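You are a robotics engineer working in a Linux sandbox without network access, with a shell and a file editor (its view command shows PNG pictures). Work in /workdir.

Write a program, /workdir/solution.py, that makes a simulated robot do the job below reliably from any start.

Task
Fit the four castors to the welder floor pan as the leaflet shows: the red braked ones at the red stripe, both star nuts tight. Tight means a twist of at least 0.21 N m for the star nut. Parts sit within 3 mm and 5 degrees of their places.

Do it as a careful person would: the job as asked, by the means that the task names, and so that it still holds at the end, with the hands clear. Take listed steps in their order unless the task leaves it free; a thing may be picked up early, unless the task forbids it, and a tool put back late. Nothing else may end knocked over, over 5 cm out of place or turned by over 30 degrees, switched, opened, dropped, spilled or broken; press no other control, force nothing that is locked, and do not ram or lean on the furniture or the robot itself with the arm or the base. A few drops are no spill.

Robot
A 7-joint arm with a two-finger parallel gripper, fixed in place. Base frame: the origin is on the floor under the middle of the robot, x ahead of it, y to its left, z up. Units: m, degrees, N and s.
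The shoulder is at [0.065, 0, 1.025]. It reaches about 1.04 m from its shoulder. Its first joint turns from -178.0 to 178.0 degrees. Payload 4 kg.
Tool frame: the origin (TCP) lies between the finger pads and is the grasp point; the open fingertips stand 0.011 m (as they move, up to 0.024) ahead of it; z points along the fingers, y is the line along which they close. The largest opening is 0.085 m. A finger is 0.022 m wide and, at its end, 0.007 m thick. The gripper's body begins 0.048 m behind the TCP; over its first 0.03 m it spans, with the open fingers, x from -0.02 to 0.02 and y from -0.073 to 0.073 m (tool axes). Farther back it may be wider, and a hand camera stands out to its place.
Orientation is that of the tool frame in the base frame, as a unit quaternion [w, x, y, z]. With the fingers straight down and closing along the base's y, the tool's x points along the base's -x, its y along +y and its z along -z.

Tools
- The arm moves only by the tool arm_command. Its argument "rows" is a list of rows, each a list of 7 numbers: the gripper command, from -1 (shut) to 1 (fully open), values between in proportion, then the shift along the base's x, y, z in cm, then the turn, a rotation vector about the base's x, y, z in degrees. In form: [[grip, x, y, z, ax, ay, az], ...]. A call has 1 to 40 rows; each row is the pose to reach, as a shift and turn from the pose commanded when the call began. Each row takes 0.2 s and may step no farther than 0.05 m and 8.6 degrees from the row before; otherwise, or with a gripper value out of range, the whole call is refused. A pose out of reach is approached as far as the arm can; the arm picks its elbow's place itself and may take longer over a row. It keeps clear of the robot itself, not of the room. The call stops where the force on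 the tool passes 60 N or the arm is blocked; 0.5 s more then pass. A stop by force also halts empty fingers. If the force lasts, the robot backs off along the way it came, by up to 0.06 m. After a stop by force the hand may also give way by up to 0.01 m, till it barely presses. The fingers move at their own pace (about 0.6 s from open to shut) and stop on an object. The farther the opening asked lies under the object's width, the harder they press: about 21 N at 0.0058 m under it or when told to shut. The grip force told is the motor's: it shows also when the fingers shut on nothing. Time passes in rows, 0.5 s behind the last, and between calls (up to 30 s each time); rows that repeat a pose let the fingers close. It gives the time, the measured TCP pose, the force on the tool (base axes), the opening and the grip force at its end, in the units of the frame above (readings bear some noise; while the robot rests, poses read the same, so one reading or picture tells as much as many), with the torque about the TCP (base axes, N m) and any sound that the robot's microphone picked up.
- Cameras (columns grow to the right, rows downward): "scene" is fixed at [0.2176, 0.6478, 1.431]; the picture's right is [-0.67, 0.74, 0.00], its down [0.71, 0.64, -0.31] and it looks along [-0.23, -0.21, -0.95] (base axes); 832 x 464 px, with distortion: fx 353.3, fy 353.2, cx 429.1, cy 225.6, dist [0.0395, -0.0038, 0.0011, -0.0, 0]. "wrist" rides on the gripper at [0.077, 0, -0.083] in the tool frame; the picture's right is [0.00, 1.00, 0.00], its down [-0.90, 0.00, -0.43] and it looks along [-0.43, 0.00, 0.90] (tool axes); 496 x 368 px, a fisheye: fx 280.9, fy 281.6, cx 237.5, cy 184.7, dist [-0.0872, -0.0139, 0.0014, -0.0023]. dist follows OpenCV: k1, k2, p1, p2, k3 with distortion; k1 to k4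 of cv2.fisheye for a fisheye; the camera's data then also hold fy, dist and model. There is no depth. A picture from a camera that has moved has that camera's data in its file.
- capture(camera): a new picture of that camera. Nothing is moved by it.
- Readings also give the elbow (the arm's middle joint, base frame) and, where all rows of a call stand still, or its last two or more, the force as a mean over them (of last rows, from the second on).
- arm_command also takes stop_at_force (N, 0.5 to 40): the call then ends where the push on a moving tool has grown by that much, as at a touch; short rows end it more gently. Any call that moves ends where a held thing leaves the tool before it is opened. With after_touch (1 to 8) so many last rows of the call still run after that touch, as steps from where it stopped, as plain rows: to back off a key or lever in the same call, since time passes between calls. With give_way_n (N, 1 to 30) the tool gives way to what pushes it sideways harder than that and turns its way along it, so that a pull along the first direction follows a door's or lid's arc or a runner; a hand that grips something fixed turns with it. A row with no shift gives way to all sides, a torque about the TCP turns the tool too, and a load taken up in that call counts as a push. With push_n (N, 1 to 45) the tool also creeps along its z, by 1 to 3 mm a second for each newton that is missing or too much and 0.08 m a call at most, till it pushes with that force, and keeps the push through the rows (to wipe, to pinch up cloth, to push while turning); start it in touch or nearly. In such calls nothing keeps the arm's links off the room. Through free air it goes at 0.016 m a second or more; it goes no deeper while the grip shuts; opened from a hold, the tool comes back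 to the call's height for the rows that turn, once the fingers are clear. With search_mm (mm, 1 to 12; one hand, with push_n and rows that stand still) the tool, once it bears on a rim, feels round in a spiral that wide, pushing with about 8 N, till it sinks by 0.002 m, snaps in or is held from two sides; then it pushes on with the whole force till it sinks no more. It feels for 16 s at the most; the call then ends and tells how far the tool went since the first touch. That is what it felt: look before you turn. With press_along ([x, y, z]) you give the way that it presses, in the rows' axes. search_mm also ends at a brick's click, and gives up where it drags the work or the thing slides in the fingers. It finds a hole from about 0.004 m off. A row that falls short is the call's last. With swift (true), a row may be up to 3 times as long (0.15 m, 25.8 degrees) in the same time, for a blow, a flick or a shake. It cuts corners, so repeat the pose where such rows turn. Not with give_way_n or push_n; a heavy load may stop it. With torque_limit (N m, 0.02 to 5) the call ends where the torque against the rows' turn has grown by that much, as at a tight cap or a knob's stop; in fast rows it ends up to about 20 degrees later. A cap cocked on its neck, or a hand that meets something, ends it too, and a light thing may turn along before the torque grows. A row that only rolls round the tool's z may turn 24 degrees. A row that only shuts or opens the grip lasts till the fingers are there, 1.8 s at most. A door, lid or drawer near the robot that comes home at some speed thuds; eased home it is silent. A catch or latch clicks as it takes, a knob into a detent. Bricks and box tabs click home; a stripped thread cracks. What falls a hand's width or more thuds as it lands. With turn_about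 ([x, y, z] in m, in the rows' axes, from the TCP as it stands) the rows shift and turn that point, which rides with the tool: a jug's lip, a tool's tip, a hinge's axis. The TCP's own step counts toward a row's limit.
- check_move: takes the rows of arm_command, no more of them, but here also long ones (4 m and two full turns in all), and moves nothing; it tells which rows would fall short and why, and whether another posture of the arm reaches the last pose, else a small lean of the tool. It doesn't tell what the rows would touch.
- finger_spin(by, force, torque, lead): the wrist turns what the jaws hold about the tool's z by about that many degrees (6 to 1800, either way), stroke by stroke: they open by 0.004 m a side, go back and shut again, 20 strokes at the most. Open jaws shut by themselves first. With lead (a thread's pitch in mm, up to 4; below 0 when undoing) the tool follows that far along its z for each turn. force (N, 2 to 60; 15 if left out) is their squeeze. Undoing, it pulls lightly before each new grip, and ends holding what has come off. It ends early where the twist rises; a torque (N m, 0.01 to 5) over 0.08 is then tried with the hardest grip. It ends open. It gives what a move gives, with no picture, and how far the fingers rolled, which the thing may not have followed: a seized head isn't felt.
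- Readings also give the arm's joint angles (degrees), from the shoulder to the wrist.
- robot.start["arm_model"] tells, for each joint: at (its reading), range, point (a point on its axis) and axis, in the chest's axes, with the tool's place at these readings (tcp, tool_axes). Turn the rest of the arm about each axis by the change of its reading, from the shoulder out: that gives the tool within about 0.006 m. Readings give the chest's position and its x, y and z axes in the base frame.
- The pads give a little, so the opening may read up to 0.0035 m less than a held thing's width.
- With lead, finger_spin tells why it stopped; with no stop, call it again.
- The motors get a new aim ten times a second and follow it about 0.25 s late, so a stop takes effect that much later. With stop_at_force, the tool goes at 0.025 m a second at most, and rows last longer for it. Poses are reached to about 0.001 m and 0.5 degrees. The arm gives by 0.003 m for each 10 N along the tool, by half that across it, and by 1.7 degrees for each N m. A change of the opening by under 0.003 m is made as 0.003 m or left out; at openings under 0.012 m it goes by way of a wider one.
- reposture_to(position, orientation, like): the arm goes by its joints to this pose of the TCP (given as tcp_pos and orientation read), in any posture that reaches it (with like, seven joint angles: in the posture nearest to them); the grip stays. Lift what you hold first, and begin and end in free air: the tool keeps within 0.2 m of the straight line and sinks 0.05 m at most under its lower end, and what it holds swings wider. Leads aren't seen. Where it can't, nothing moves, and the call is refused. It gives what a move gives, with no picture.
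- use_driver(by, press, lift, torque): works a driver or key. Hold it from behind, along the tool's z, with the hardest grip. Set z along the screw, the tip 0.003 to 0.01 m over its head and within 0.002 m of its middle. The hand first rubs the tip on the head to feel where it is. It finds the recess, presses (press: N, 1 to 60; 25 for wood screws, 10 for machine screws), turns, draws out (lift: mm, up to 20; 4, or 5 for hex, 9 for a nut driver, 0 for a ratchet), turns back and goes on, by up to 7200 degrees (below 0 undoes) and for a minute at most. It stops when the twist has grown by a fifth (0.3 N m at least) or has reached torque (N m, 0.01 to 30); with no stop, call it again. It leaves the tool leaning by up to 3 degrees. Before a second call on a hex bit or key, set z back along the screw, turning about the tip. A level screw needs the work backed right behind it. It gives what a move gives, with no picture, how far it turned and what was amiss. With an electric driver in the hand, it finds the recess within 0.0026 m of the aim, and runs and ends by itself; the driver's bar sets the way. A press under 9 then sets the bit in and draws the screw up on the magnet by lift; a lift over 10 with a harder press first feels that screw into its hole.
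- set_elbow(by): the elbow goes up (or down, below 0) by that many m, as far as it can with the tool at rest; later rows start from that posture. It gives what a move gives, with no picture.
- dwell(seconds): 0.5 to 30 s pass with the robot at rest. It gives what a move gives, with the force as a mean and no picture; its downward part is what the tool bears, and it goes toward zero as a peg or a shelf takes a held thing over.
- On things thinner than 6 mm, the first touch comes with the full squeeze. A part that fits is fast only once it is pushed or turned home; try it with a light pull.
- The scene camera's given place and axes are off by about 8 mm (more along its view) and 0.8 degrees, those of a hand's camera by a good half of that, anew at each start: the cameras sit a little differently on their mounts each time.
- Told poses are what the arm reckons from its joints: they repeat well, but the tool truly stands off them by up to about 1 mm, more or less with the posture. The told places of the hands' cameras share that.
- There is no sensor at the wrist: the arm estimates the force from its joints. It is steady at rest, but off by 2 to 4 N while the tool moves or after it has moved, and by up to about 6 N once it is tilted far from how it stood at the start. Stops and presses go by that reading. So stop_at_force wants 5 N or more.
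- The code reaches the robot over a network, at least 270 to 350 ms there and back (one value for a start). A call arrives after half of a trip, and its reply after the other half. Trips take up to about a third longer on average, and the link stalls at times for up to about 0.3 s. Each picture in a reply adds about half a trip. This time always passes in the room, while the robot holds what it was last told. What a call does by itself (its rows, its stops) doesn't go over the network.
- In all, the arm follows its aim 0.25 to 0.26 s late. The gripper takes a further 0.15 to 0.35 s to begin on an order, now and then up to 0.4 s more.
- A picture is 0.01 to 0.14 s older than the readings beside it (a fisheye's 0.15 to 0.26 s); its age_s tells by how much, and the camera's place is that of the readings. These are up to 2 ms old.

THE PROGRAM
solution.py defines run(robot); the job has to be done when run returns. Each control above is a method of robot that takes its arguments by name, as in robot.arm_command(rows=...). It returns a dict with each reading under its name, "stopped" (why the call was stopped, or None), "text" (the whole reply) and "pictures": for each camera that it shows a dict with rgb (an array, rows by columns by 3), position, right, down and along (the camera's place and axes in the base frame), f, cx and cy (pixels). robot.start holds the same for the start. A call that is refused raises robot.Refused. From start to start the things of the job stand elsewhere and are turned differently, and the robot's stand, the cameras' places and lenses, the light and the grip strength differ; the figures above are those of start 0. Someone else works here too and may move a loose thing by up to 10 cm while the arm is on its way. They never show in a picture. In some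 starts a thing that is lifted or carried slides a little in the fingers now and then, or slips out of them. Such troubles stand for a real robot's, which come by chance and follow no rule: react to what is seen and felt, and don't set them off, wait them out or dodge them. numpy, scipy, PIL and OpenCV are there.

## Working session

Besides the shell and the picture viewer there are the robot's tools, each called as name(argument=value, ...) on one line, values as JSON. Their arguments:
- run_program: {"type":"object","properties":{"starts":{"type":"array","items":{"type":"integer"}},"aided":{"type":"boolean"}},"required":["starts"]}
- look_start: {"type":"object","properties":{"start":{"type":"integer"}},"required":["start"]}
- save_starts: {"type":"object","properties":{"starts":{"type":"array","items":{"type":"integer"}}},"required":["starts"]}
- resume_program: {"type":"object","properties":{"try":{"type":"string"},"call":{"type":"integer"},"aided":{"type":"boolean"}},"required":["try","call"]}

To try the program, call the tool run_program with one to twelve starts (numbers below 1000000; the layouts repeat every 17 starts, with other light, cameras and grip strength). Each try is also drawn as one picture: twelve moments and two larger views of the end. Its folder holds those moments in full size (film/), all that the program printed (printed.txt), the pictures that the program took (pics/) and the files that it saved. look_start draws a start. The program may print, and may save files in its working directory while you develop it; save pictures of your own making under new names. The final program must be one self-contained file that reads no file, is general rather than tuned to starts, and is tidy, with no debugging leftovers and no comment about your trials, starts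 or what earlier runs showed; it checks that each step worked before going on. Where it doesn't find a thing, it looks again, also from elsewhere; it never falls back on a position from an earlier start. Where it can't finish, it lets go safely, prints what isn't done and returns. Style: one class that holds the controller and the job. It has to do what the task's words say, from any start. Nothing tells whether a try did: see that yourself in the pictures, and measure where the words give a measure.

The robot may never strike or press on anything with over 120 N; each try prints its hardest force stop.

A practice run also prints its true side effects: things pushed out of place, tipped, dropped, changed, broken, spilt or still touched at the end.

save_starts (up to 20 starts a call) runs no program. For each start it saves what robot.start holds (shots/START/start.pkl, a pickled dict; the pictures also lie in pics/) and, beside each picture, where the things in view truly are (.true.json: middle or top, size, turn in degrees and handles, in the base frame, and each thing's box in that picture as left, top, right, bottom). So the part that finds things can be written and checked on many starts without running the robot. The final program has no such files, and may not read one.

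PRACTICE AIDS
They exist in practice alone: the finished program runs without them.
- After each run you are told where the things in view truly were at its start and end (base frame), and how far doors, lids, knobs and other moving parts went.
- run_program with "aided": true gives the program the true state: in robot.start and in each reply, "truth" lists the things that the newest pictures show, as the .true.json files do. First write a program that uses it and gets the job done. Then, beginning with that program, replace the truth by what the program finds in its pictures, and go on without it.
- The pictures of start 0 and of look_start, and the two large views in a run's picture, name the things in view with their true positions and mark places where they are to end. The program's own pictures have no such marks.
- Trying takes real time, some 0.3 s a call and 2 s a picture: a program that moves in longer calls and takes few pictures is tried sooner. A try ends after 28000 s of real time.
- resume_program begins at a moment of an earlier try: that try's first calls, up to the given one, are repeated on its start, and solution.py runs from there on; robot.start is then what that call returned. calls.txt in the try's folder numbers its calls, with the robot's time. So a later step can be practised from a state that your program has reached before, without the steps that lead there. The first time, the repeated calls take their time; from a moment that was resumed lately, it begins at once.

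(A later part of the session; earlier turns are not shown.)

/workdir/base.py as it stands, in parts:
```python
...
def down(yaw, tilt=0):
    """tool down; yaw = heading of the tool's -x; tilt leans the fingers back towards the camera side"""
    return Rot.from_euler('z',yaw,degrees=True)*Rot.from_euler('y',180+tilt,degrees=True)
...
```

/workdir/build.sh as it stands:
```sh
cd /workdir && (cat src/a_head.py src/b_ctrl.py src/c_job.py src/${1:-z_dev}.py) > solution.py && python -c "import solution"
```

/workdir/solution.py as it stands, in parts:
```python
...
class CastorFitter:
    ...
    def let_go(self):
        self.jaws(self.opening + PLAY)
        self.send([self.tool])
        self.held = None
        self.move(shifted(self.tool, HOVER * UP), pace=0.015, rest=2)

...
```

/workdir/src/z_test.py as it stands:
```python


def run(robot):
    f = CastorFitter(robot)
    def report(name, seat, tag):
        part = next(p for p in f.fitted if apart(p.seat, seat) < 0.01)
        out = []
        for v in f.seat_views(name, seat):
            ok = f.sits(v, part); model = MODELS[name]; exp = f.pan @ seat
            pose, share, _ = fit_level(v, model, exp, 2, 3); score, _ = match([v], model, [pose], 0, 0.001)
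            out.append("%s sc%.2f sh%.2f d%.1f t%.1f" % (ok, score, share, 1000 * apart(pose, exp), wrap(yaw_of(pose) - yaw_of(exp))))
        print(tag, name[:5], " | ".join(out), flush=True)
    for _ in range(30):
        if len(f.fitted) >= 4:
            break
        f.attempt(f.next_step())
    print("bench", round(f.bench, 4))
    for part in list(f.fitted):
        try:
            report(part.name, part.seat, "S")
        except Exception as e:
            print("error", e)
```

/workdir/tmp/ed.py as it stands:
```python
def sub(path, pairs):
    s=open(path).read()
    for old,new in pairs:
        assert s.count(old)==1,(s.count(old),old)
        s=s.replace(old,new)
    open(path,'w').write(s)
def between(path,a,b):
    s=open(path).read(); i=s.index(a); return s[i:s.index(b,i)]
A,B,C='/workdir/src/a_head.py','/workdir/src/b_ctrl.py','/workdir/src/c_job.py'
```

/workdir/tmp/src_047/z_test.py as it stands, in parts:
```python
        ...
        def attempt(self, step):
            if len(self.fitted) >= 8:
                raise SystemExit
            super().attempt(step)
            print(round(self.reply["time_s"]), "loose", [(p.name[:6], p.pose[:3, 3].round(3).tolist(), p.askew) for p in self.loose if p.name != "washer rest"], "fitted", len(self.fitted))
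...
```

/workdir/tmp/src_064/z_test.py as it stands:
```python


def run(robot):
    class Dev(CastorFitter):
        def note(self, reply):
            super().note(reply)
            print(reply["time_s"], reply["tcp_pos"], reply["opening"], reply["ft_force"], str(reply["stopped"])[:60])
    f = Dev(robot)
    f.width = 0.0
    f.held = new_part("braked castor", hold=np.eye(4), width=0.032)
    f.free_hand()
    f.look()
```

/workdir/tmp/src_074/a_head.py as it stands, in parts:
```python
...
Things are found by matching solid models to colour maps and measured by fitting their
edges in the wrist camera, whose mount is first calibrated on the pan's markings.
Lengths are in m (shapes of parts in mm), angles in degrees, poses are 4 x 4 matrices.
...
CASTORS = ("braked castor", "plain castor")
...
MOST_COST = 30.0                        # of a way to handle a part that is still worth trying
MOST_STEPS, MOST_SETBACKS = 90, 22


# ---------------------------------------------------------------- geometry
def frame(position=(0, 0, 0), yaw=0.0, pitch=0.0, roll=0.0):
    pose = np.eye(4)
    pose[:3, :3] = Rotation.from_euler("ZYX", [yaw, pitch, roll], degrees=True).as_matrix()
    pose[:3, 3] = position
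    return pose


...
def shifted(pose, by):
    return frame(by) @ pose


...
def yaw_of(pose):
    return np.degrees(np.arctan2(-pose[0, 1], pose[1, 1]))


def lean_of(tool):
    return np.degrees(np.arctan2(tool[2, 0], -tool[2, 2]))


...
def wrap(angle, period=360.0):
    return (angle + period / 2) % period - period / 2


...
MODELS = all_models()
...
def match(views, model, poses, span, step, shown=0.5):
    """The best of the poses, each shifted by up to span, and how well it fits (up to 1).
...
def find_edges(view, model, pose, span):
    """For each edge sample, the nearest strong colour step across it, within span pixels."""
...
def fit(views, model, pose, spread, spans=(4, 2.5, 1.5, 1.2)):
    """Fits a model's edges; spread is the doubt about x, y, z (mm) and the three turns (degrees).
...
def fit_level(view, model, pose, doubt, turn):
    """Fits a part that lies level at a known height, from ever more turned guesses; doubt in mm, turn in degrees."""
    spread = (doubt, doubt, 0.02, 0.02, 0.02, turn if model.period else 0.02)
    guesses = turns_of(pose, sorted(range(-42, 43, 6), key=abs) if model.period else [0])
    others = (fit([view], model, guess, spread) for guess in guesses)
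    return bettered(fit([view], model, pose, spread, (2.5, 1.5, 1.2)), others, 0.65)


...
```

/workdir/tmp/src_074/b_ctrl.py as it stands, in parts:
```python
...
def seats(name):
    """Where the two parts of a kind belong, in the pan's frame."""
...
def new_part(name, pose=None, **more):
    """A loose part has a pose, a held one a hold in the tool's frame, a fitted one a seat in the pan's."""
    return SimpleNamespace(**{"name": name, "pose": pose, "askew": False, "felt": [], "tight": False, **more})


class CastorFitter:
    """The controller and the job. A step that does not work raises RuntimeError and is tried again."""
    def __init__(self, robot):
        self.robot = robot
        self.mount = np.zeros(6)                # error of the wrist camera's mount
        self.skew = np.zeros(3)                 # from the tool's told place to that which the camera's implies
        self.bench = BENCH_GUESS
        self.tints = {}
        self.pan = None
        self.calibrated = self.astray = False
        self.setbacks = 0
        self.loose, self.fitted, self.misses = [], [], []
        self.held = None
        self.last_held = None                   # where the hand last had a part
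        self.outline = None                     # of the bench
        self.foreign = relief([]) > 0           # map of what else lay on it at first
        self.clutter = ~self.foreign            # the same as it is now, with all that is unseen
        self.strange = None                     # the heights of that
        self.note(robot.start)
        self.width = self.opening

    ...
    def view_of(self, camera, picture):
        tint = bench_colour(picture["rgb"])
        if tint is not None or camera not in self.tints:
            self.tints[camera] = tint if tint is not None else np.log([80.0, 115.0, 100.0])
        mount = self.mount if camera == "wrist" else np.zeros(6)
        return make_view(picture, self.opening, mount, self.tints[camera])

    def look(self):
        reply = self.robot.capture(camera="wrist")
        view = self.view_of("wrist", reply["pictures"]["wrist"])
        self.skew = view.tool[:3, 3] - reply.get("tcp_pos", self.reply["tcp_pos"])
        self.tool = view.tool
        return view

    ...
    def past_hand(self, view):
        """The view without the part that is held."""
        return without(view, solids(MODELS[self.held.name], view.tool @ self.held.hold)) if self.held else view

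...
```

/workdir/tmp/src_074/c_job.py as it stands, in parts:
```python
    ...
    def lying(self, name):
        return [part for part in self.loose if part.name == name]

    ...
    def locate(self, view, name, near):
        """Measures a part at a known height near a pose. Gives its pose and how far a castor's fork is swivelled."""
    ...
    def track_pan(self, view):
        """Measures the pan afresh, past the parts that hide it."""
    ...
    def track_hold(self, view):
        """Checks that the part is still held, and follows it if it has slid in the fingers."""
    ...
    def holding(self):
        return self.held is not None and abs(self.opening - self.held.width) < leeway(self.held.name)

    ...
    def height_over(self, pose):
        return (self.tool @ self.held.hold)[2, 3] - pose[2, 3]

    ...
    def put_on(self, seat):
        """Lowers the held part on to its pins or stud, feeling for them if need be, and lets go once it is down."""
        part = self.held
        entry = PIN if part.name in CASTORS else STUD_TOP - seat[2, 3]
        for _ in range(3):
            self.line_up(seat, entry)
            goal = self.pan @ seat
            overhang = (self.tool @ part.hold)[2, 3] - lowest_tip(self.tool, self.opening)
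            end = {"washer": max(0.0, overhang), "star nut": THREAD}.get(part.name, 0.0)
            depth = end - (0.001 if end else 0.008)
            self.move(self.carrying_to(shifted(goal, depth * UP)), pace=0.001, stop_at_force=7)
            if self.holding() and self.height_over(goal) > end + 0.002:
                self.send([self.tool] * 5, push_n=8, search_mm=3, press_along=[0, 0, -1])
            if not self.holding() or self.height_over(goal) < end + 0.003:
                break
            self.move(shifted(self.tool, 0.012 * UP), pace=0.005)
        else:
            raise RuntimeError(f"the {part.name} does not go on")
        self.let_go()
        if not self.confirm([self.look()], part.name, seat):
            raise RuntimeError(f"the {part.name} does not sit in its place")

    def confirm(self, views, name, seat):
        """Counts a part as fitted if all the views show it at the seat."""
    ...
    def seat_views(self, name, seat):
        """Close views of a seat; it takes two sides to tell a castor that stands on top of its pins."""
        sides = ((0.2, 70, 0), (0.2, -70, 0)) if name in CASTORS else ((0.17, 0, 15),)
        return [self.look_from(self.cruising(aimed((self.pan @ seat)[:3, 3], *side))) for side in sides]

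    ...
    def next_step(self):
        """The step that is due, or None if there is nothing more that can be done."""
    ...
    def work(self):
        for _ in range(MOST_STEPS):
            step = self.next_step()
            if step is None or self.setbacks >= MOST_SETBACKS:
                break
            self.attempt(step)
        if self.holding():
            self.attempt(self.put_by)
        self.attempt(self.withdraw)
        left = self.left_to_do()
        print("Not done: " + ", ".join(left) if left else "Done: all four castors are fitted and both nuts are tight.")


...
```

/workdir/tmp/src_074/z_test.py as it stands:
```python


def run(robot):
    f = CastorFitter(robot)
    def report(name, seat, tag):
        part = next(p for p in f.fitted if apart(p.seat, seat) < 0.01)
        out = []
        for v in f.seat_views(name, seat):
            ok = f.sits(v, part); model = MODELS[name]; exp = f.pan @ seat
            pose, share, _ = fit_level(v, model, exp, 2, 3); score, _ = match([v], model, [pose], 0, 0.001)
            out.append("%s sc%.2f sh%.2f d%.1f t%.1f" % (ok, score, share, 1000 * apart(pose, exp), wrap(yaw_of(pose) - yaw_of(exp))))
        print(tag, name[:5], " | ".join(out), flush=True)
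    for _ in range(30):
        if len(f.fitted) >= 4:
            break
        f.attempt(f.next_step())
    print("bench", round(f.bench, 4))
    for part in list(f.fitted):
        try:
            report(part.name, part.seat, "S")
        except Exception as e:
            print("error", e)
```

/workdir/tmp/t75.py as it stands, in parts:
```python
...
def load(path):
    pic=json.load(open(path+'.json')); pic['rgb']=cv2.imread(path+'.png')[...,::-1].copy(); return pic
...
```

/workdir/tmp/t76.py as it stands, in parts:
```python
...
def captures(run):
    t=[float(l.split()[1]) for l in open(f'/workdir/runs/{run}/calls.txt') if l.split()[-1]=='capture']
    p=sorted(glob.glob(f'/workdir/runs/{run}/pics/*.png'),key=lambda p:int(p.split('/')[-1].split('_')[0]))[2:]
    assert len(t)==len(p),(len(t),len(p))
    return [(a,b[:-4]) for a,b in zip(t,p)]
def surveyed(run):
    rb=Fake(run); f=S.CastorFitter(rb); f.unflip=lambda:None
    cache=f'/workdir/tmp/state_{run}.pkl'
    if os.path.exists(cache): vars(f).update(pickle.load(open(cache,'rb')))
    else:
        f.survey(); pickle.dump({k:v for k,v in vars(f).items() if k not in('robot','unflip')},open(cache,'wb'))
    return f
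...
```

View /workdir/tmp/m.png

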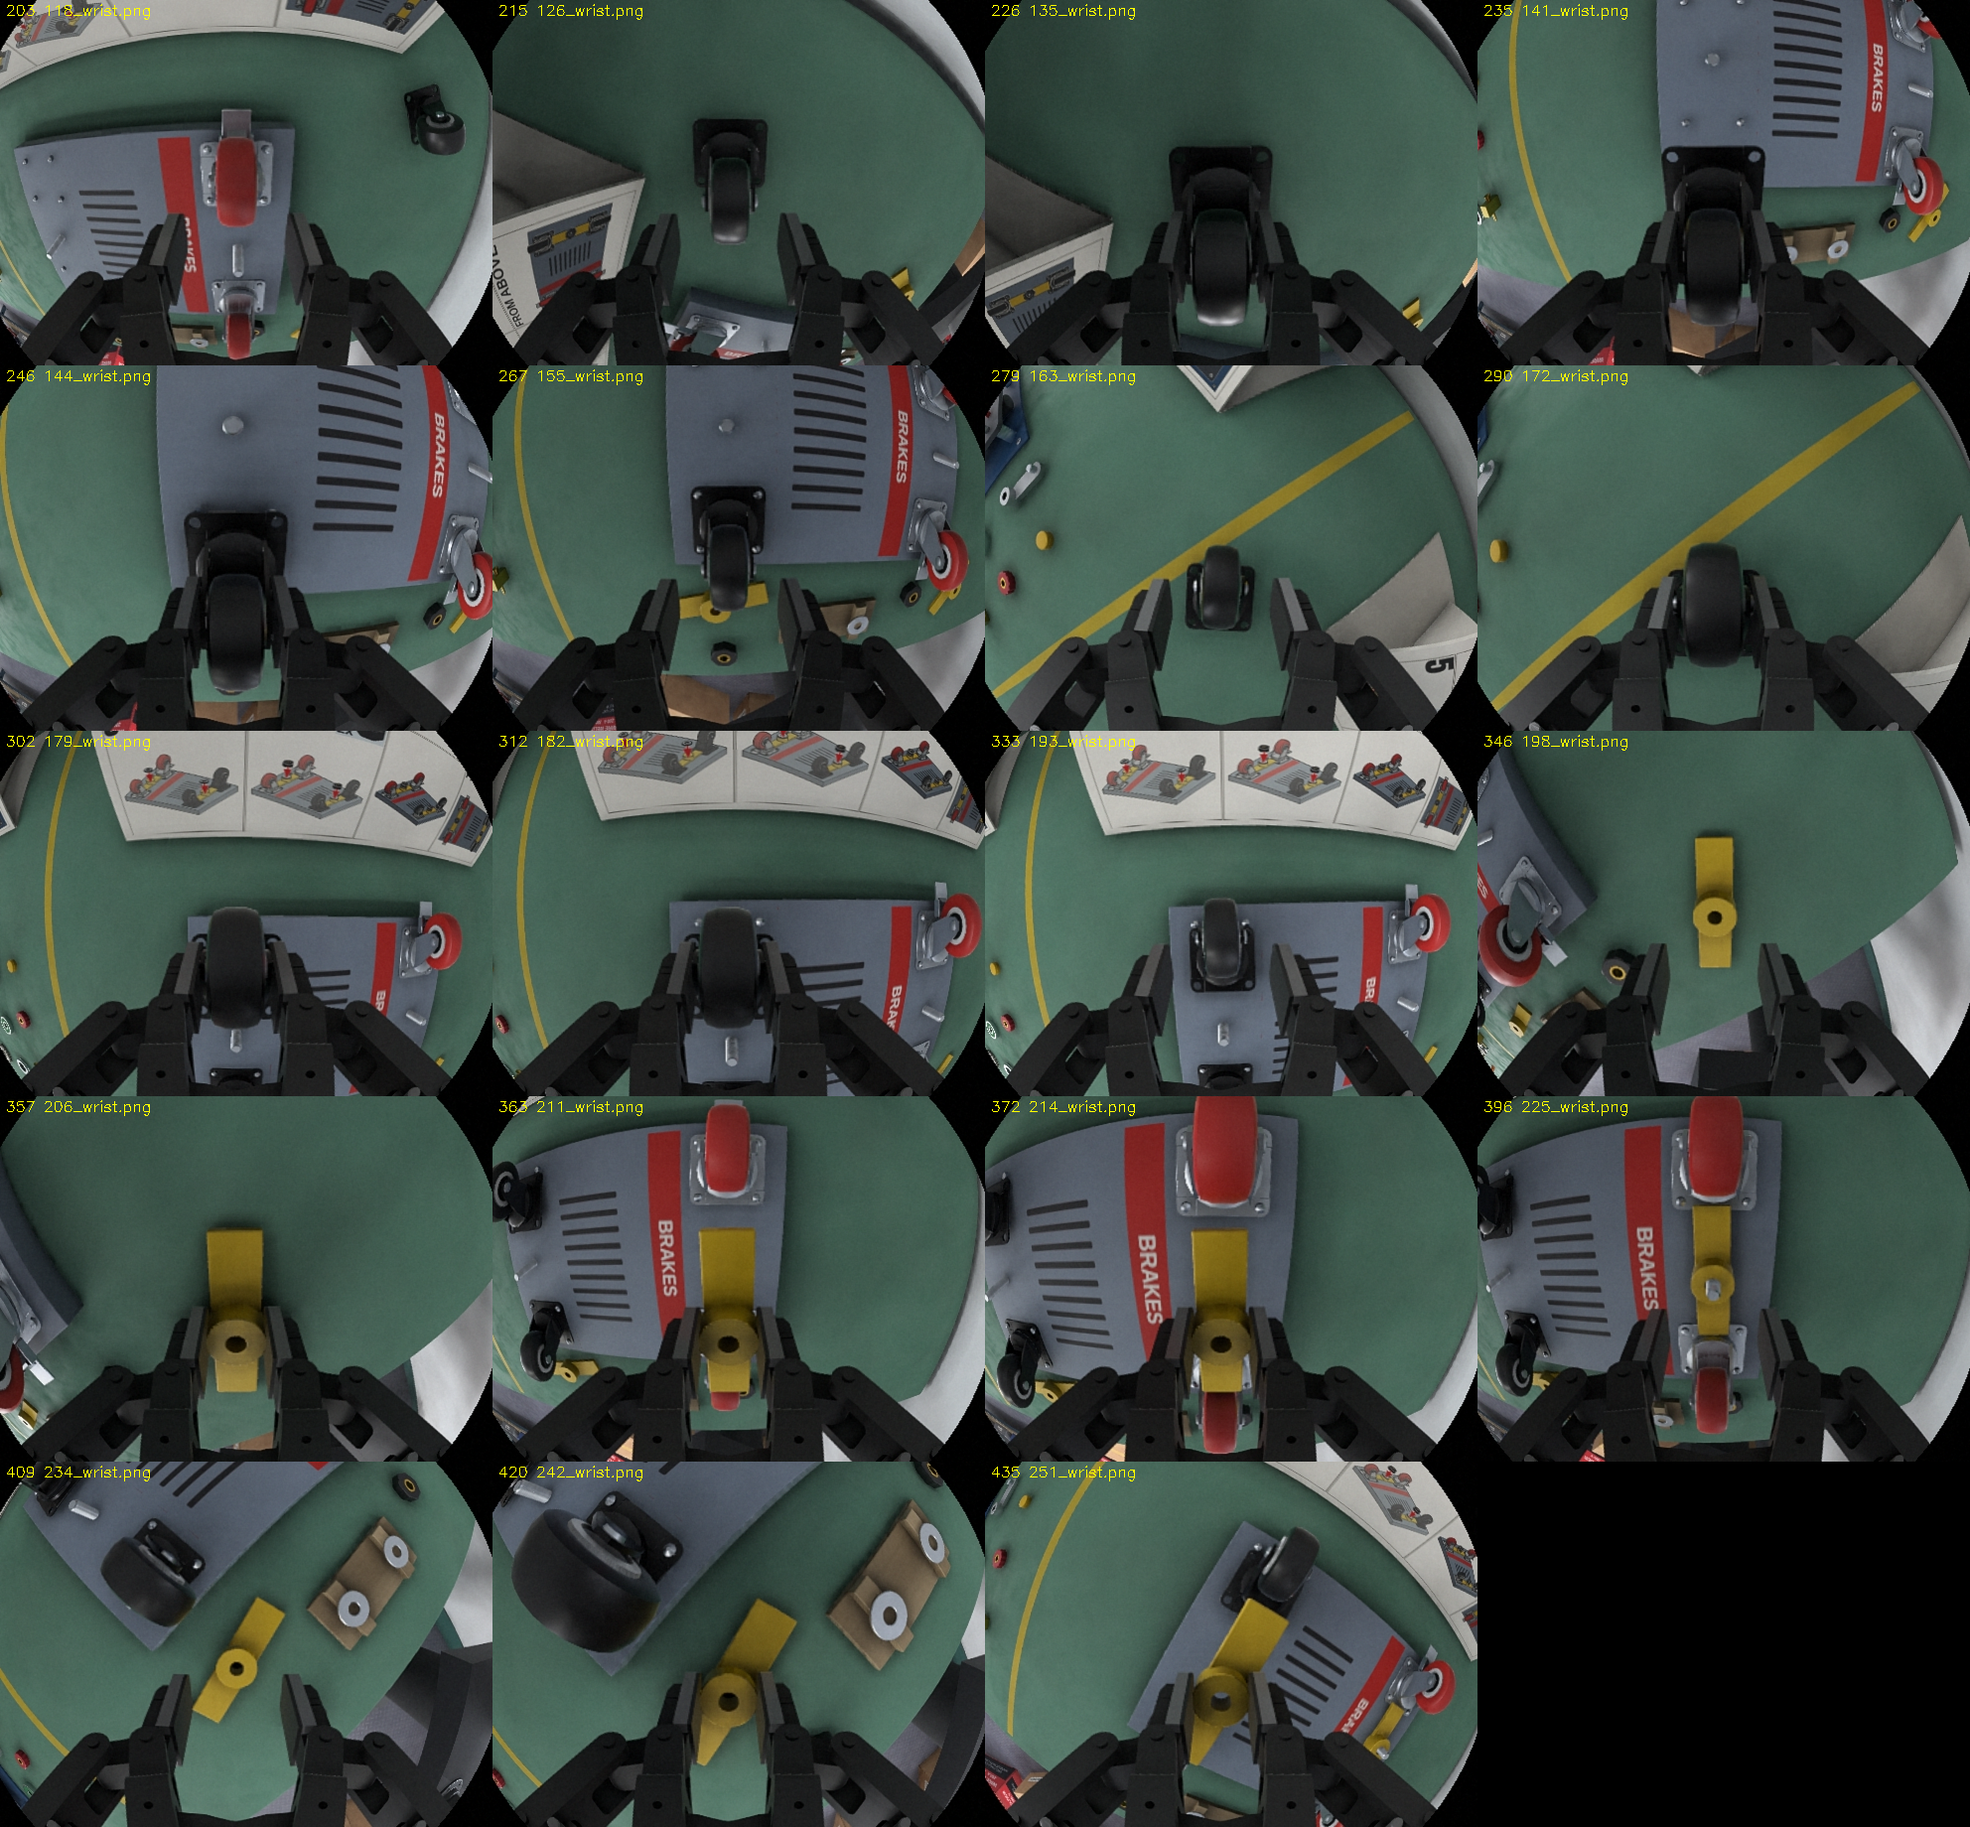

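```bash
cd /workdir/tmp; export OMP_NUM_THREADS=1 OPENBLAS_NUM_THREADS=1; cat > t96.py <<'EOF'
from t76 import *
np.set_printoptions(precision=1,suppress=True,linewidth=160)
run='074_start278'; f=surveyed(run); M=S.MODELS['plain castor']; name='plain castor'
caps={round(t):p for t,p in captures(run)}
def V(t,o):
    f.opening=o; v=f.view_of('wrist',load(caps[t])); f.tool=v.tool; return v
def show(tag,p,*a): print(tag,p[:3,3]*1000,round(S.yaw_of(p),1),*a)
f.fitted=[S.new_part('braked castor',seat=s) for s in S.seats('braked castor')]
part=min(f.lying(name),key=lambda p:p.pose[0,3]); print('truth 290 769 98')
v=V(279,0.046); pose,sw=f.locate(v,name,part.pose); show('locate',pose,sw,'lean',S.lean_of(v.tool))
v=V(290,0.033); p2,sh,st=S.fit_level(v,M,pose,1.5,2); show('gripped',p2,sh,st)
part.hold=np.linalg.inv(v.tool)@p2; h0=part.hold.copy(); part.width=0.033; f.held=part
for t in (302,312):
    v=V(t,0.033); was=v.tool@part.hold
    a=S.fit([v],M,was,(0.8,0.8,0.5,0.1,0.1,2),(3,2,1.5,1.2)); print('  first',(a[0][:3,3]-was[:3,3])*1000,a[1:],S.find_edges(v,M,was,1.5).shown)
    f.track_hold(v); print(t,'hold change',((v.tool@part.hold)[:3,3]-(v.tool@h0)[:3,3])*1000,S.wrap(S.yaw_of(v.tool@part.hold)-S.yaw_of(v.tool@h0)))
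    print(f.track_pan(f.past_hand(v))); show('pan',f.pan)
f.held=None
v=V(333,0.05); f.track_pan(v); show('pan',f.pan)
for seat in S.seats(name):
    exp=f.pan@seat; pose,share,st=S.fit_level(v,M,exp,2,3); score,_=S.match([v],M,[pose],0,0.001)
    print('seat',exp[:3,3]*1000,'d',(pose[:3,3]-exp[:3,3])*1000,'share %.2f st %.1f score %.2f'%(share,st,score))
    for z in (0,0.003,0.0055):
        for dx in (-0.003,0,0.003):
            g=S.shifted(exp,z*S.UP)@S.frame((dx,0,0)); p,sh,st=S.fit([v],M,g,(2,2,0.02,0.02,0.02,3)); print('    z',z,(p[:3,3]-exp[:3,3])*1000,'%.2f %.1f'%(sh,st))
EOF
python t96.py; sed -n 169,187p ../src/a_head.py
```

```text
truth 290 769 98
locate [290.8 767.1 730.4] 98.3 -2.3025457530501967 lean 25.333489222784692
gripped [291.  767.5 730.4] 98.0 0.7619047619047619 9.615128193839595
  first [-0. -0. -0.] (np.float64(0.34782608695652173), np.float64(6.66300208392193)) 22
302 hold change [-0.  -0.1 -5.4] -0.0714040215743239
True
pan [364.8 476.8 730.5] 132.6
  first [-0.  -0.   0.2] (np.float64(0.8064516129032258), np.float64(23.439176851859894)) 29
312 hold change [-0.1 -0.2 -5.2] -0.1666646593939447
True
pan [364.6 476.9 730.8] 132.5
pan [364.8 476.8 730.9] 132.6
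seat [352.5 587.7 750.9] d [ 0.1 -1.2  0. ] share 0.45 st 63.8 score 0.48
    z 0 [-2.2 -3.3  0. ] 0.49 72.1
    z 0 [-0.  -1.3  0. ] 0.46 66.7
    z 0 [2.  0.6 0. ] 0.40 57.8
    z 0.003 [-1.5 -2.9  3. ] 0.46 69.9
    z 0.003 [ 0.3 -1.1  3. ] 0.51 67.9
    z 0.003 [2.5 0.9 3. ] 0.47 60.8
    z 0.0055 [-0.8 -2.6  5.5] 0.35 53.5
    z 0.0055 [ 0.6 -1.3  5.5] 0.33 47.3
    z 0.0055 [2.9 0.7 5.5] 0.38 48.8
seat [255.3 498.5 750.9] d [-0.3  1.4 -0. ] share 0.48 st 29.0 score 0.24
    z 0 [1.4 1.2 0. ] 0.75 51.9
    z 0 [ 0.1  0.1 -0. ] 0.30 19.0
    z 0 [-3.  -2.6  0. ] 0.32 11.3
    z 0.003 [1.7 1.2 3. ] 0.27 16.9
    z 0.003 [-1.8 -0.8  3. ] 0.30 9.8
    z 0.003 [-3.1 -2.8  3. ] 0.29 2.0
    z 0.0055 [2.6 2.  5.5] 0.17 10.8
    z 0.0055 [-0.7  0.4  5.5] 0.29 10.0
    z 0.0055 [-2.2 -2.   5.5] 0.00 0.0
def castor_model(body, tyre, pedal):
    """x runs along the trail, from the middle of the plate's underside."""
    corners = list(itertools.product((-20, 20), repeat=2))
    plate = np.vstack([drum(5, (0, PLATE / MM), x, y) for x, y in corners])
    base = [(body, plate), (body, drum(18, (3, 11)))] + [(body, box((20, 48), (-9.5, 9.5), (10, 13)))] * pedal
    legs = [np.vstack([box((-12, 14), ys, (11,)), axle_drum(7, ys)]) for ys in ((-14, -11), (11, 14))]
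    pieces = base + [("any", leg) for leg in legs]
    pieces += [(tyre, np.vstack([axle_drum(23.5, (-10, 10)), axle_drum(25, (-4, 4))]))]
    for side, leg in zip((-1, 1), legs):
        pieces += [("any", axle_drum(15, (10 * side,)), (0, side, 0)), ("any", leg, (0, side, 0))]
    pieces += [(*piece, -UP) for piece in base]
    edges = [border((-25, 25), (-25, 25), (0, PLATE / MM), 1.2, 5)]
    edges += [rim(3, (0, PLATE / MM), x, y, inward=True, count=14) for x, y in corners]
    edges += [rim(5, (0, PLATE / MM), x, y, count=24)[[k + 2, k + 3, k + 4]]
              for (x, y), k in zip(corners, (12, 6, 18, 0))]
    return SimpleNamespace(pieces=pieces, edges=np.vstack(edges), key=tyre, heart=(0.014, 0, 0.041), key_z=0.048,
                           blob=0.018, period=360, height=0.066, screens=slice(1, None),
                           rests=[(0, 0), (69, 0), (-108, 0), (0, 98), (0, -98)])
```

```bash
cd /workdir/tmp; export OMP_NUM_THREADS=1 OPENBLAS_NUM_THREADS=1; cat > e94.py <<'EOF'
from ed import *
sub(C,[('''        """Lowers the held part on to its pins or stud, feeling for them if need be, and lets go once it is down."""
        part = self.held
''','''        """Lowers the held part on to its pins or stud, feeling for them if need be, and lets go once it is down.

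        A castor that seems to have slid down may only have swung, so its height does not tell whether it is on."""
        part, gripped = self.held, self.held.hold
'''),
('''            if self.holding() and self.height_over(goal) > end + 0.002:
''','''            unsure = part.name in CASTORS and self.height_over(self.tool @ gripped) < -0.002
            if self.holding() and (unsure or self.height_over(goal) > end + 0.002):
'''),
('''        else:
            raise RuntimeError(f"the {part.name} does not go on")
''','''        else:
            self.jams += 1
            raise RuntimeError(f"the {part.name} does not go on")
'''),
('''        if not self.confirm([self.look()], part.name, seat):
''','''        if not self.confirm(self.seat_views(part.name, seat) if unsure else [self.look()], part.name, seat):
'''),
('''            if step is None or self.setbacks >= MOST_SETBACKS:
''','''            if step is None or self.setbacks >= MOST_SETBACKS or self.jams >= MOST_JAMS:
''')])
sub(B,[('''        self.setbacks = 0
''','''        self.setbacks = self.jams = 0
''')])
sub(A,[('''MOST_STEPS, MOST_SETBACKS = 90, 22
''','''MOST_STEPS, MOST_SETBACKS = 90, 22
MOST_JAMS = 4                           # of parts that do not go on; feeling for the way shifts the pan each time
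''')])
EOF
python e94.py; cat > t97.py <<'EOF'
from t76 import *
import base64, zlib
run='074_start278'; f=surveyed(run); M=S.MODELS['plain castor']; name='plain castor'
caps={round(t):p for t,p in captures(run)}
def V(t,o):
    f.opening=o; v=f.view_of('wrist',load(caps[t])); f.tool=v.tool; return v
part=min(f.lying(name),key=lambda p:p.pose[0,3])
pose,sw=f.locate(V(279,0.046),name,part.pose); v=V(290,0.033); part.hold=np.linalg.inv(v.tool)@S.fit_level(v,M,pose,1.5,2)[0]
near,far=sorted(S.seats(name),key=lambda s:(f.pan@s)[0,3])
f.fitted=[S.new_part('braked castor',seat=s) for s in S.seats('braked castor')]+[S.new_part(name,seat=near)]
f.loose=[p for p in f.loose if p.name not in S.CASTORS]
state={k:v for k,v in vars(f).items() if k in('mount','bench','tints','pan','calibrated','loose','fitted','outline','foreign','clutter','strange')}
blob=base64.b64encode(zlib.compress(pickle.dumps((state,part,far)))).decode()
open('../src/z_test.py','w').write('''

def run(robot):
    import base64, pickle, zlib
    state, part, seat = pickle.loads(zlib.decompress(base64.b64decode("%s")))
    f = CastorFitter(robot); vars(f).update(state); f.look()
    send, sits = f.send, f.sits
    def loud(poses, widths=None, **o):
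        z = f.tool[:3, 3].copy(); send(poses, widths, **o)
        if "search_mm" in o:
            print("search", ((f.tool[:3, 3] - z) * 1000).round(1), f.reply["stopped"], flush=True)
    def told(view, p, raised=0.0):
        ok = sits(view, p, raised); print("sits", p.name, ok, flush=True); return ok
    f.send, f.sits = loud, told
    if f.opening < 0.04:
        f.held, part.width, f.width = part, f.opening, 0.0
        f.attempt(lambda: f.put_on(seat))
    else:
        f.astray = not f.confirm(f.seat_views(part.name, seat), part.name, seat)
    for _ in range(8):
        if len(f.fitted) >= 4:
            break
        print("step", f.astray, [(p.name, p.askew) for p in f.loose if p.name in CASTORS], flush=True)
        f.attempt(f.next_step())
    print("fitted", len(f.fitted))
''' % blob)
EOF
python t97.py; cd ..; sh build.sh z_test; python -c "import solution"; awk 'length>120' src/[abc]_*.py
```

```text
(no output)
```

resume_program(try="074_start278", call=148)

```text
start 278: the program ran to its end; ended at 560 s after 120 calls; force stops 0; side effects: none; picture: runs/075_start278/film.png
truly, at the start (base frame, m): welder floor pan middle [0.364, 0.478, 0.756], turned 132.0 degrees; braked castor middle [0.503, 0.299, 0.732], turned -166.0 degrees; braked castor middle [0.216, 0.626, 0.732], turned 174.0 degrees; clamp bar middle [0.187, 0.454, 0.739], turned 55.0 degrees; wide washer middle [0.22, 0.374, 0.746], turned -45.0 degrees; plain castor middle [0.29, 0.769, 0.732], turned 98.0 degrees; plain castor middle [0.629, 0.364, 0.732], turned 155.0 degrees; clamp bar middle [0.384, 0.235, 0.739], turned -80.0 degrees; wide washer middle [0.261, 0.333, 0.746], turned -45.0 degrees; star nut middle [0.142, 0.405, 0.736], turned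 -27.0 degrees; star nut middle [0.326, 0.297, 0.736], turned 37.0 degrees; braked castor wheel middle [0.489, 0.295, 0.771], turned to -0.0 degrees (shut 0.0, open 360.0); braked castor fork middle [0.498, 0.297, 0.752], turned to 0.0 degrees (shut 0.0, open 360.0); braked castor pedal middle [0.469, 0.291, 0.742], turned to -0.0 degrees (shut 0.0, open 24.0); plain castor wheel middle [0.617, 0.369, 0.771], turned to -0.0 degrees (shut 0.0, open 360.0); plain castor fork middle [0.625, 0.366, 0.752], turned to 0.0 degrees (shut 0.0, open 360.0)
truly, at the end (base frame, m): welder floor pan middle [0.364, 0.478, 0.756], turned 132.0 degrees; braked castor middle [0.376, 0.368, 0.752], turned -137.0 degrees; braked castor middle [0.473, 0.457, 0.752], turned 43.0 degrees; clamp bar middle [0.187, 0.454, 0.739], turned 55.0 degrees; wide washer middle [0.22, 0.374, 0.746], turned -45.0 degrees; plain castor middle [0.352, 0.589, 0.752], turned 42.0 degrees; plain castor middle [0.255, 0.5, 0.752], turned -138.0 degrees; clamp bar middle [0.384, 0.235, 0.739], turned -80.0 degrees; wide washer middle [0.261, 0.333, 0.746], turned -45.0 degrees; star nut middle [0.142, 0.405, 0.736], turned -27.0 degrees; star nut middle [0.326, 0.297, 0.736], turned 37.0 degrees; plain castor wheel middle [0.362, 0.599, 0.791], turned to -0.9 degrees (shut 0.0, open 360.0); plain castor fork middle [0.356, 0.593, 0.772], turned to 2.9 degrees (shut 0.0, open 360.0); plain castor fork middle [0.251, 0.497, 0.772], turned to 0.1 degrees (shut 0.0, open 360.0); plain castor wheel middle [0.244, 0.491, 0.791], turned to 0.2 degrees (shut 0.0, open 360.0); braked castor wheel middle [0.484, 0.466, 0.791], turned to -0.0 degrees (shut 0.0, open 360.0)
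truly, parts that move: braked castor wheel turns from 0 (shut) to 360 (open) degrees: -0 at the start, -0 to 0.1 on the way, -0 at the end; braked castor fork turns from 0 (shut) to 360 (open) degrees: 0 at the start, -0.4 to 0.2 on the way, 0.1 at the end; braked castor pedal turns from 0 (shut) to 24 (open) degrees: -0 at the start, -0 to -0 on the way, -0 at the end; plain castor wheel turns from 0 (shut) to 360 (open) degrees: -0 at the start, -0.3 to 0.2 on the way, -0.3 at the end; plain castor fork turns from 0 (shut) to 360 (open) degrees: 0 at the start, -9.9 to 0.5 on the way, 0.1 at the end; braked castor wheel turns from 0 (shut) to 360 (open) degrees: -0 at the start, -0 to -0 on the way, -0 at the end; braked castor wheel turns from 0 (shut) to 360 (open) degrees: -0 at the start, -0 to -0 on the way, -0 at the end; braked castor wheel turns from 0 (shut) to 360 (open) degrees: 0.1 at the start, 0.1 to 0.1 on the way, 0.1 at the end
search [  2.    3.1 -27.1] None
sits plain castor False
Setback after 361 s: the plain castor does not sit in its place
step True []
sits plain castor False
step False [('plain castor', np.True_)]
step False [('plain castor', False)]
sits plain castor True
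fitted 4
```

resume_program(try="074_start278", call=161)

```text
start 278: the program ran to its end; ended at 548 s after 106 calls; force stops 0; side effects: none; picture: runs/076_start278/film.png
truly, at the start (base frame, m): welder floor pan middle [0.364, 0.478, 0.756], turned 132.0 degrees; braked castor middle [0.503, 0.299, 0.732], turned -166.0 degrees; braked castor middle [0.216, 0.626, 0.732], turned 174.0 degrees; clamp bar middle [0.187, 0.454, 0.739], turned 55.0 degrees; wide washer middle [0.22, 0.374, 0.746], turned -45.0 degrees; plain castor middle [0.29, 0.769, 0.732], turned 98.0 degrees; plain castor middle [0.629, 0.364, 0.732], turned 155.0 degrees; clamp bar middle [0.384, 0.235, 0.739], turned -80.0 degrees; wide washer middle [0.261, 0.333, 0.746], turned -45.0 degrees; star nut middle [0.142, 0.405, 0.736], turned -27.0 degrees; star nut middle [0.326, 0.297, 0.736], turned 37.0 degrees; braked castor wheel middle [0.489, 0.295, 0.771], turned to -0.0 degrees (shut 0.0, open 360.0); braked castor fork middle [0.498, 0.297, 0.752], turned to 0.0 degrees (shut 0.0, open 360.0); braked castor pedal middle [0.469, 0.291, 0.742], turned to -0.0 degrees (shut 0.0, open 24.0); plain castor wheel middle [0.617, 0.369, 0.771], turned to -0.0 degrees (shut 0.0, open 360.0); plain castor fork middle [0.625, 0.366, 0.752], turned to 0.0 degrees (shut 0.0, open 360.0)
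truly, at the end (base frame, m): welder floor pan middle [0.364, 0.478, 0.756], turned 132.0 degrees; braked castor middle [0.376, 0.368, 0.752], turned -137.0 degrees; braked castor middle [0.473, 0.457, 0.752], turned 43.0 degrees; clamp bar middle [0.187, 0.454, 0.739], turned 55.0 degrees; wide washer middle [0.22, 0.374, 0.746], turned -45.0 degrees; plain castor middle [0.352, 0.589, 0.752], turned 42.0 degrees; plain castor middle [0.255, 0.5, 0.752], turned -138.0 degrees; clamp bar middle [0.384, 0.235, 0.739], turned -80.0 degrees; wide washer middle [0.261, 0.333, 0.746], turned -45.0 degrees; star nut middle [0.142, 0.405, 0.736], turned -27.0 degrees; star nut middle [0.326, 0.297, 0.736], turned 37.0 degrees; plain castor wheel middle [0.362, 0.599, 0.791], turned to 4.7 degrees (shut 0.0, open 360.0); plain castor fork middle [0.355, 0.593, 0.772], turned to 0.9 degrees (shut 0.0, open 360.0); plain castor fork middle [0.251, 0.497, 0.772], turned to 0.1 degrees (shut 0.0, open 360.0); plain castor wheel middle [0.244, 0.491, 0.791], turned to 0.2 degrees (shut 0.0, open 360.0); braked castor wheel middle [0.484, 0.466, 0.791], turned to -0.0 degrees (shut 0.0, open 360.0)
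truly, parts that move: braked castor wheel turns from 0 (shut) to 360 (open) degrees: -0 at the start, -0 to 0.1 on the way, -0 at the end; braked castor fork turns from 0 (shut) to 360 (open) degrees: 0 at the start, -0.4 to 0.1 on the way, -0.4 at the end; braked castor pedal turns from 0 (shut) to 24 (open) degrees: -0 at the start, -0 to -0 on the way, -0 at the end; plain castor wheel turns from 0 (shut) to 360 (open) degrees: -0 at the start, -4.7 to 0.2 on the way, -4.7 at the end; plain castor fork turns from 0 (shut) to 360 (open) degrees: 0 at the start, 0 to 0.5 on the way, 0.1 at the end; plain castor wheel turns from 0 (shut) to 360 (open) degrees: -0.3 at the start, -0.3 to -0.3 on the way, -0.3 at the end; plain castor fork turns from 0 (shut) to 360 (open) degrees: 0.5 at the start, 0.5 to 0.5 on the way, 0.5 at the end; plain castor wheel turns from 0 (shut) to 360 (open) degrees: 0.2 at the start, 0.2 to 0.2 on the way, 0.2 at the end
sits plain castor False
step True []
sits plain castor False
step False [('plain castor', np.True_)]
step False [('plain castor', False)]
sits plain castor True
fitted 4
```

```bash
cd /workdir/tmp; ls ../runs/075_start278/pics | grep png | sort -n | head -12 | tr '\n' ' '; python - <<'EOF'
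import cv2,glob,numpy as np
p=sorted(glob.glob('/workdir/runs/075_start278/pics/*wrist.png'),key=lambda p:int(p.split('/')[-1].split('_')[0]))
ims=[]
for q in p[1:7]:
    im=cv2.imread(q); cv2.putText(im,q.split('/')[-1],(5,15),0,0.5,(0,255,255),1); ims.append(im)
cv2.imwrite('m.png',np.vstack([np.hstack(ims[:3]),np.hstack(ims[3:])]))
EOF
```

```text
180_wrist.png 183_wrist.png 186_wrist.png 201_wrist.png 205_wrist.png 211_wrist.png 213_wrist.png 216_wrist.png 220_wrist.png 224_wrist.png 226_wrist.png 228_wrist.png 
```

View /workdir/tmp/m.png

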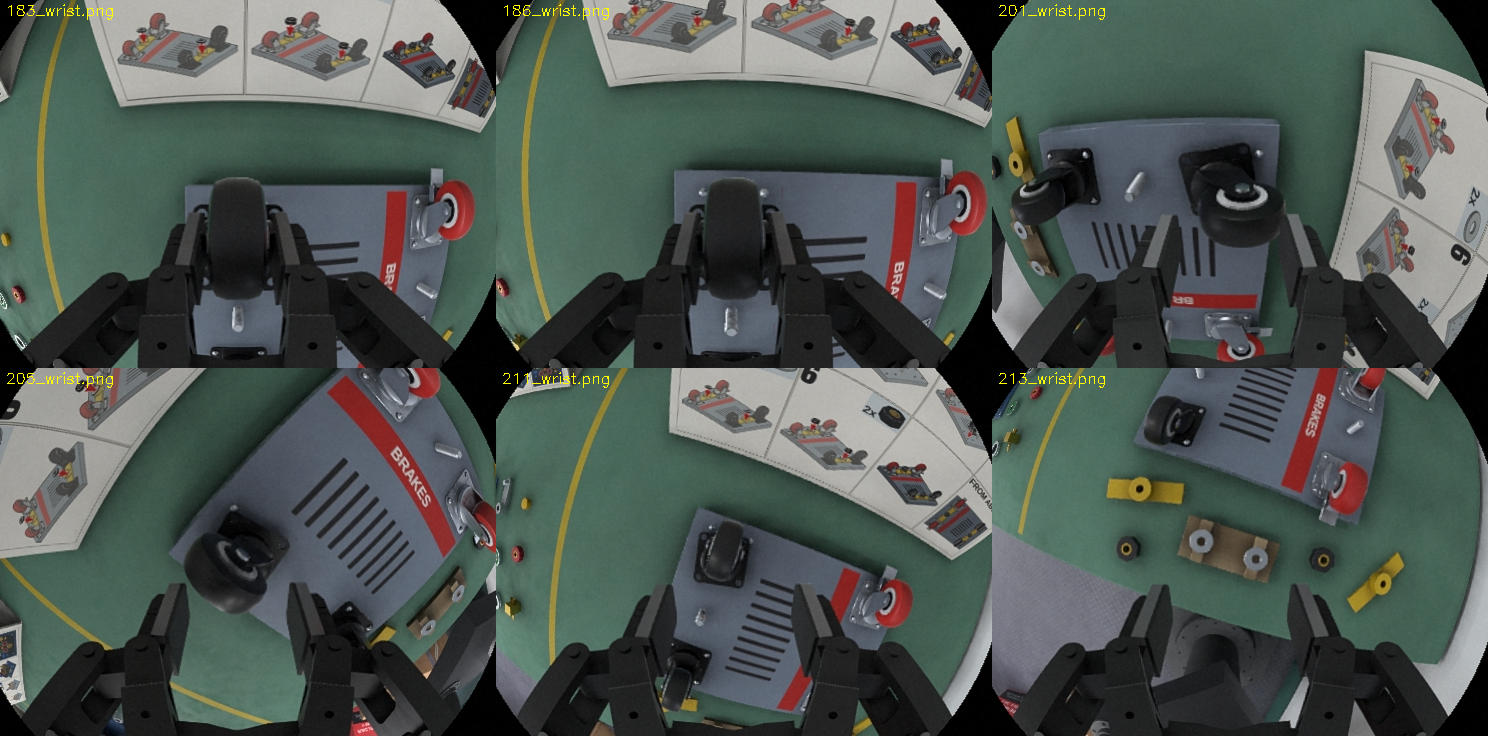

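```bash
cd /workdir/tmp; cat > e95.py <<'EOF'
from ed import *
sub(C,[('''            unsure = part.name in CASTORS and self.height_over(self.tool @ gripped) < -0.002
            if self.holding() and (unsure or self.height_over(goal) > end + 0.002):
''','''            if self.holding() and self.height_over(goal) > end + 0.002:
'''),
('''            raise RuntimeError(f"the {part.name} does not go on")
        self.let_go()
''','''            raise RuntimeError(f"the {part.name} does not go on")
        unsure = part.name in CASTORS and self.height_over(self.tool @ gripped) < -0.002
        self.let_go()
''')])
EOF
python e95.py && cd .. && sh build.sh z_final && python -c "import solution" && awk 'length>120' solution.py; diff tmp/sol_074.py solution.py; tail -3 solution.py; cp solution.py tmp/sol_077.py
```

```text
61a62
> MOST_JAMS = 4                           # of parts that do not go on; feeling for the way shifts the pan each time
849c850
<         self.setbacks = 0
---
>         self.setbacks = self.jams = 0
1566,1567c1567,1570
<         """Lowers the held part on to its pins or stud, feeling for them if need be, and lets go once it is down."""
<         part = self.held
---
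>         """Lowers the held part on to its pins or stud, feeling for them if need be, and lets go once it is down.
> 
>         A castor that seems to have slid down may only have swung, so its height does not tell whether it is on."""
>         part, gripped = self.held, self.held.hold
1581a1585
>             self.jams += 1
1582a1587
>         unsure = part.name in CASTORS and self.height_over(self.tool @ gripped) < -0.002
1584c1589
<         if not self.confirm([self.look()], part.name, seat):
---
>         if not self.confirm(self.seat_views(part.name, seat) if unsure else [self.look()], part.name, seat):
1763c1768
<             if step is None or self.setbacks >= MOST_SETBACKS:
---
>             if step is None or self.setbacks >= MOST_SETBACKS or self.jams >= MOST_JAMS:

def run(robot):
    CastorFitter(robot).work()
```

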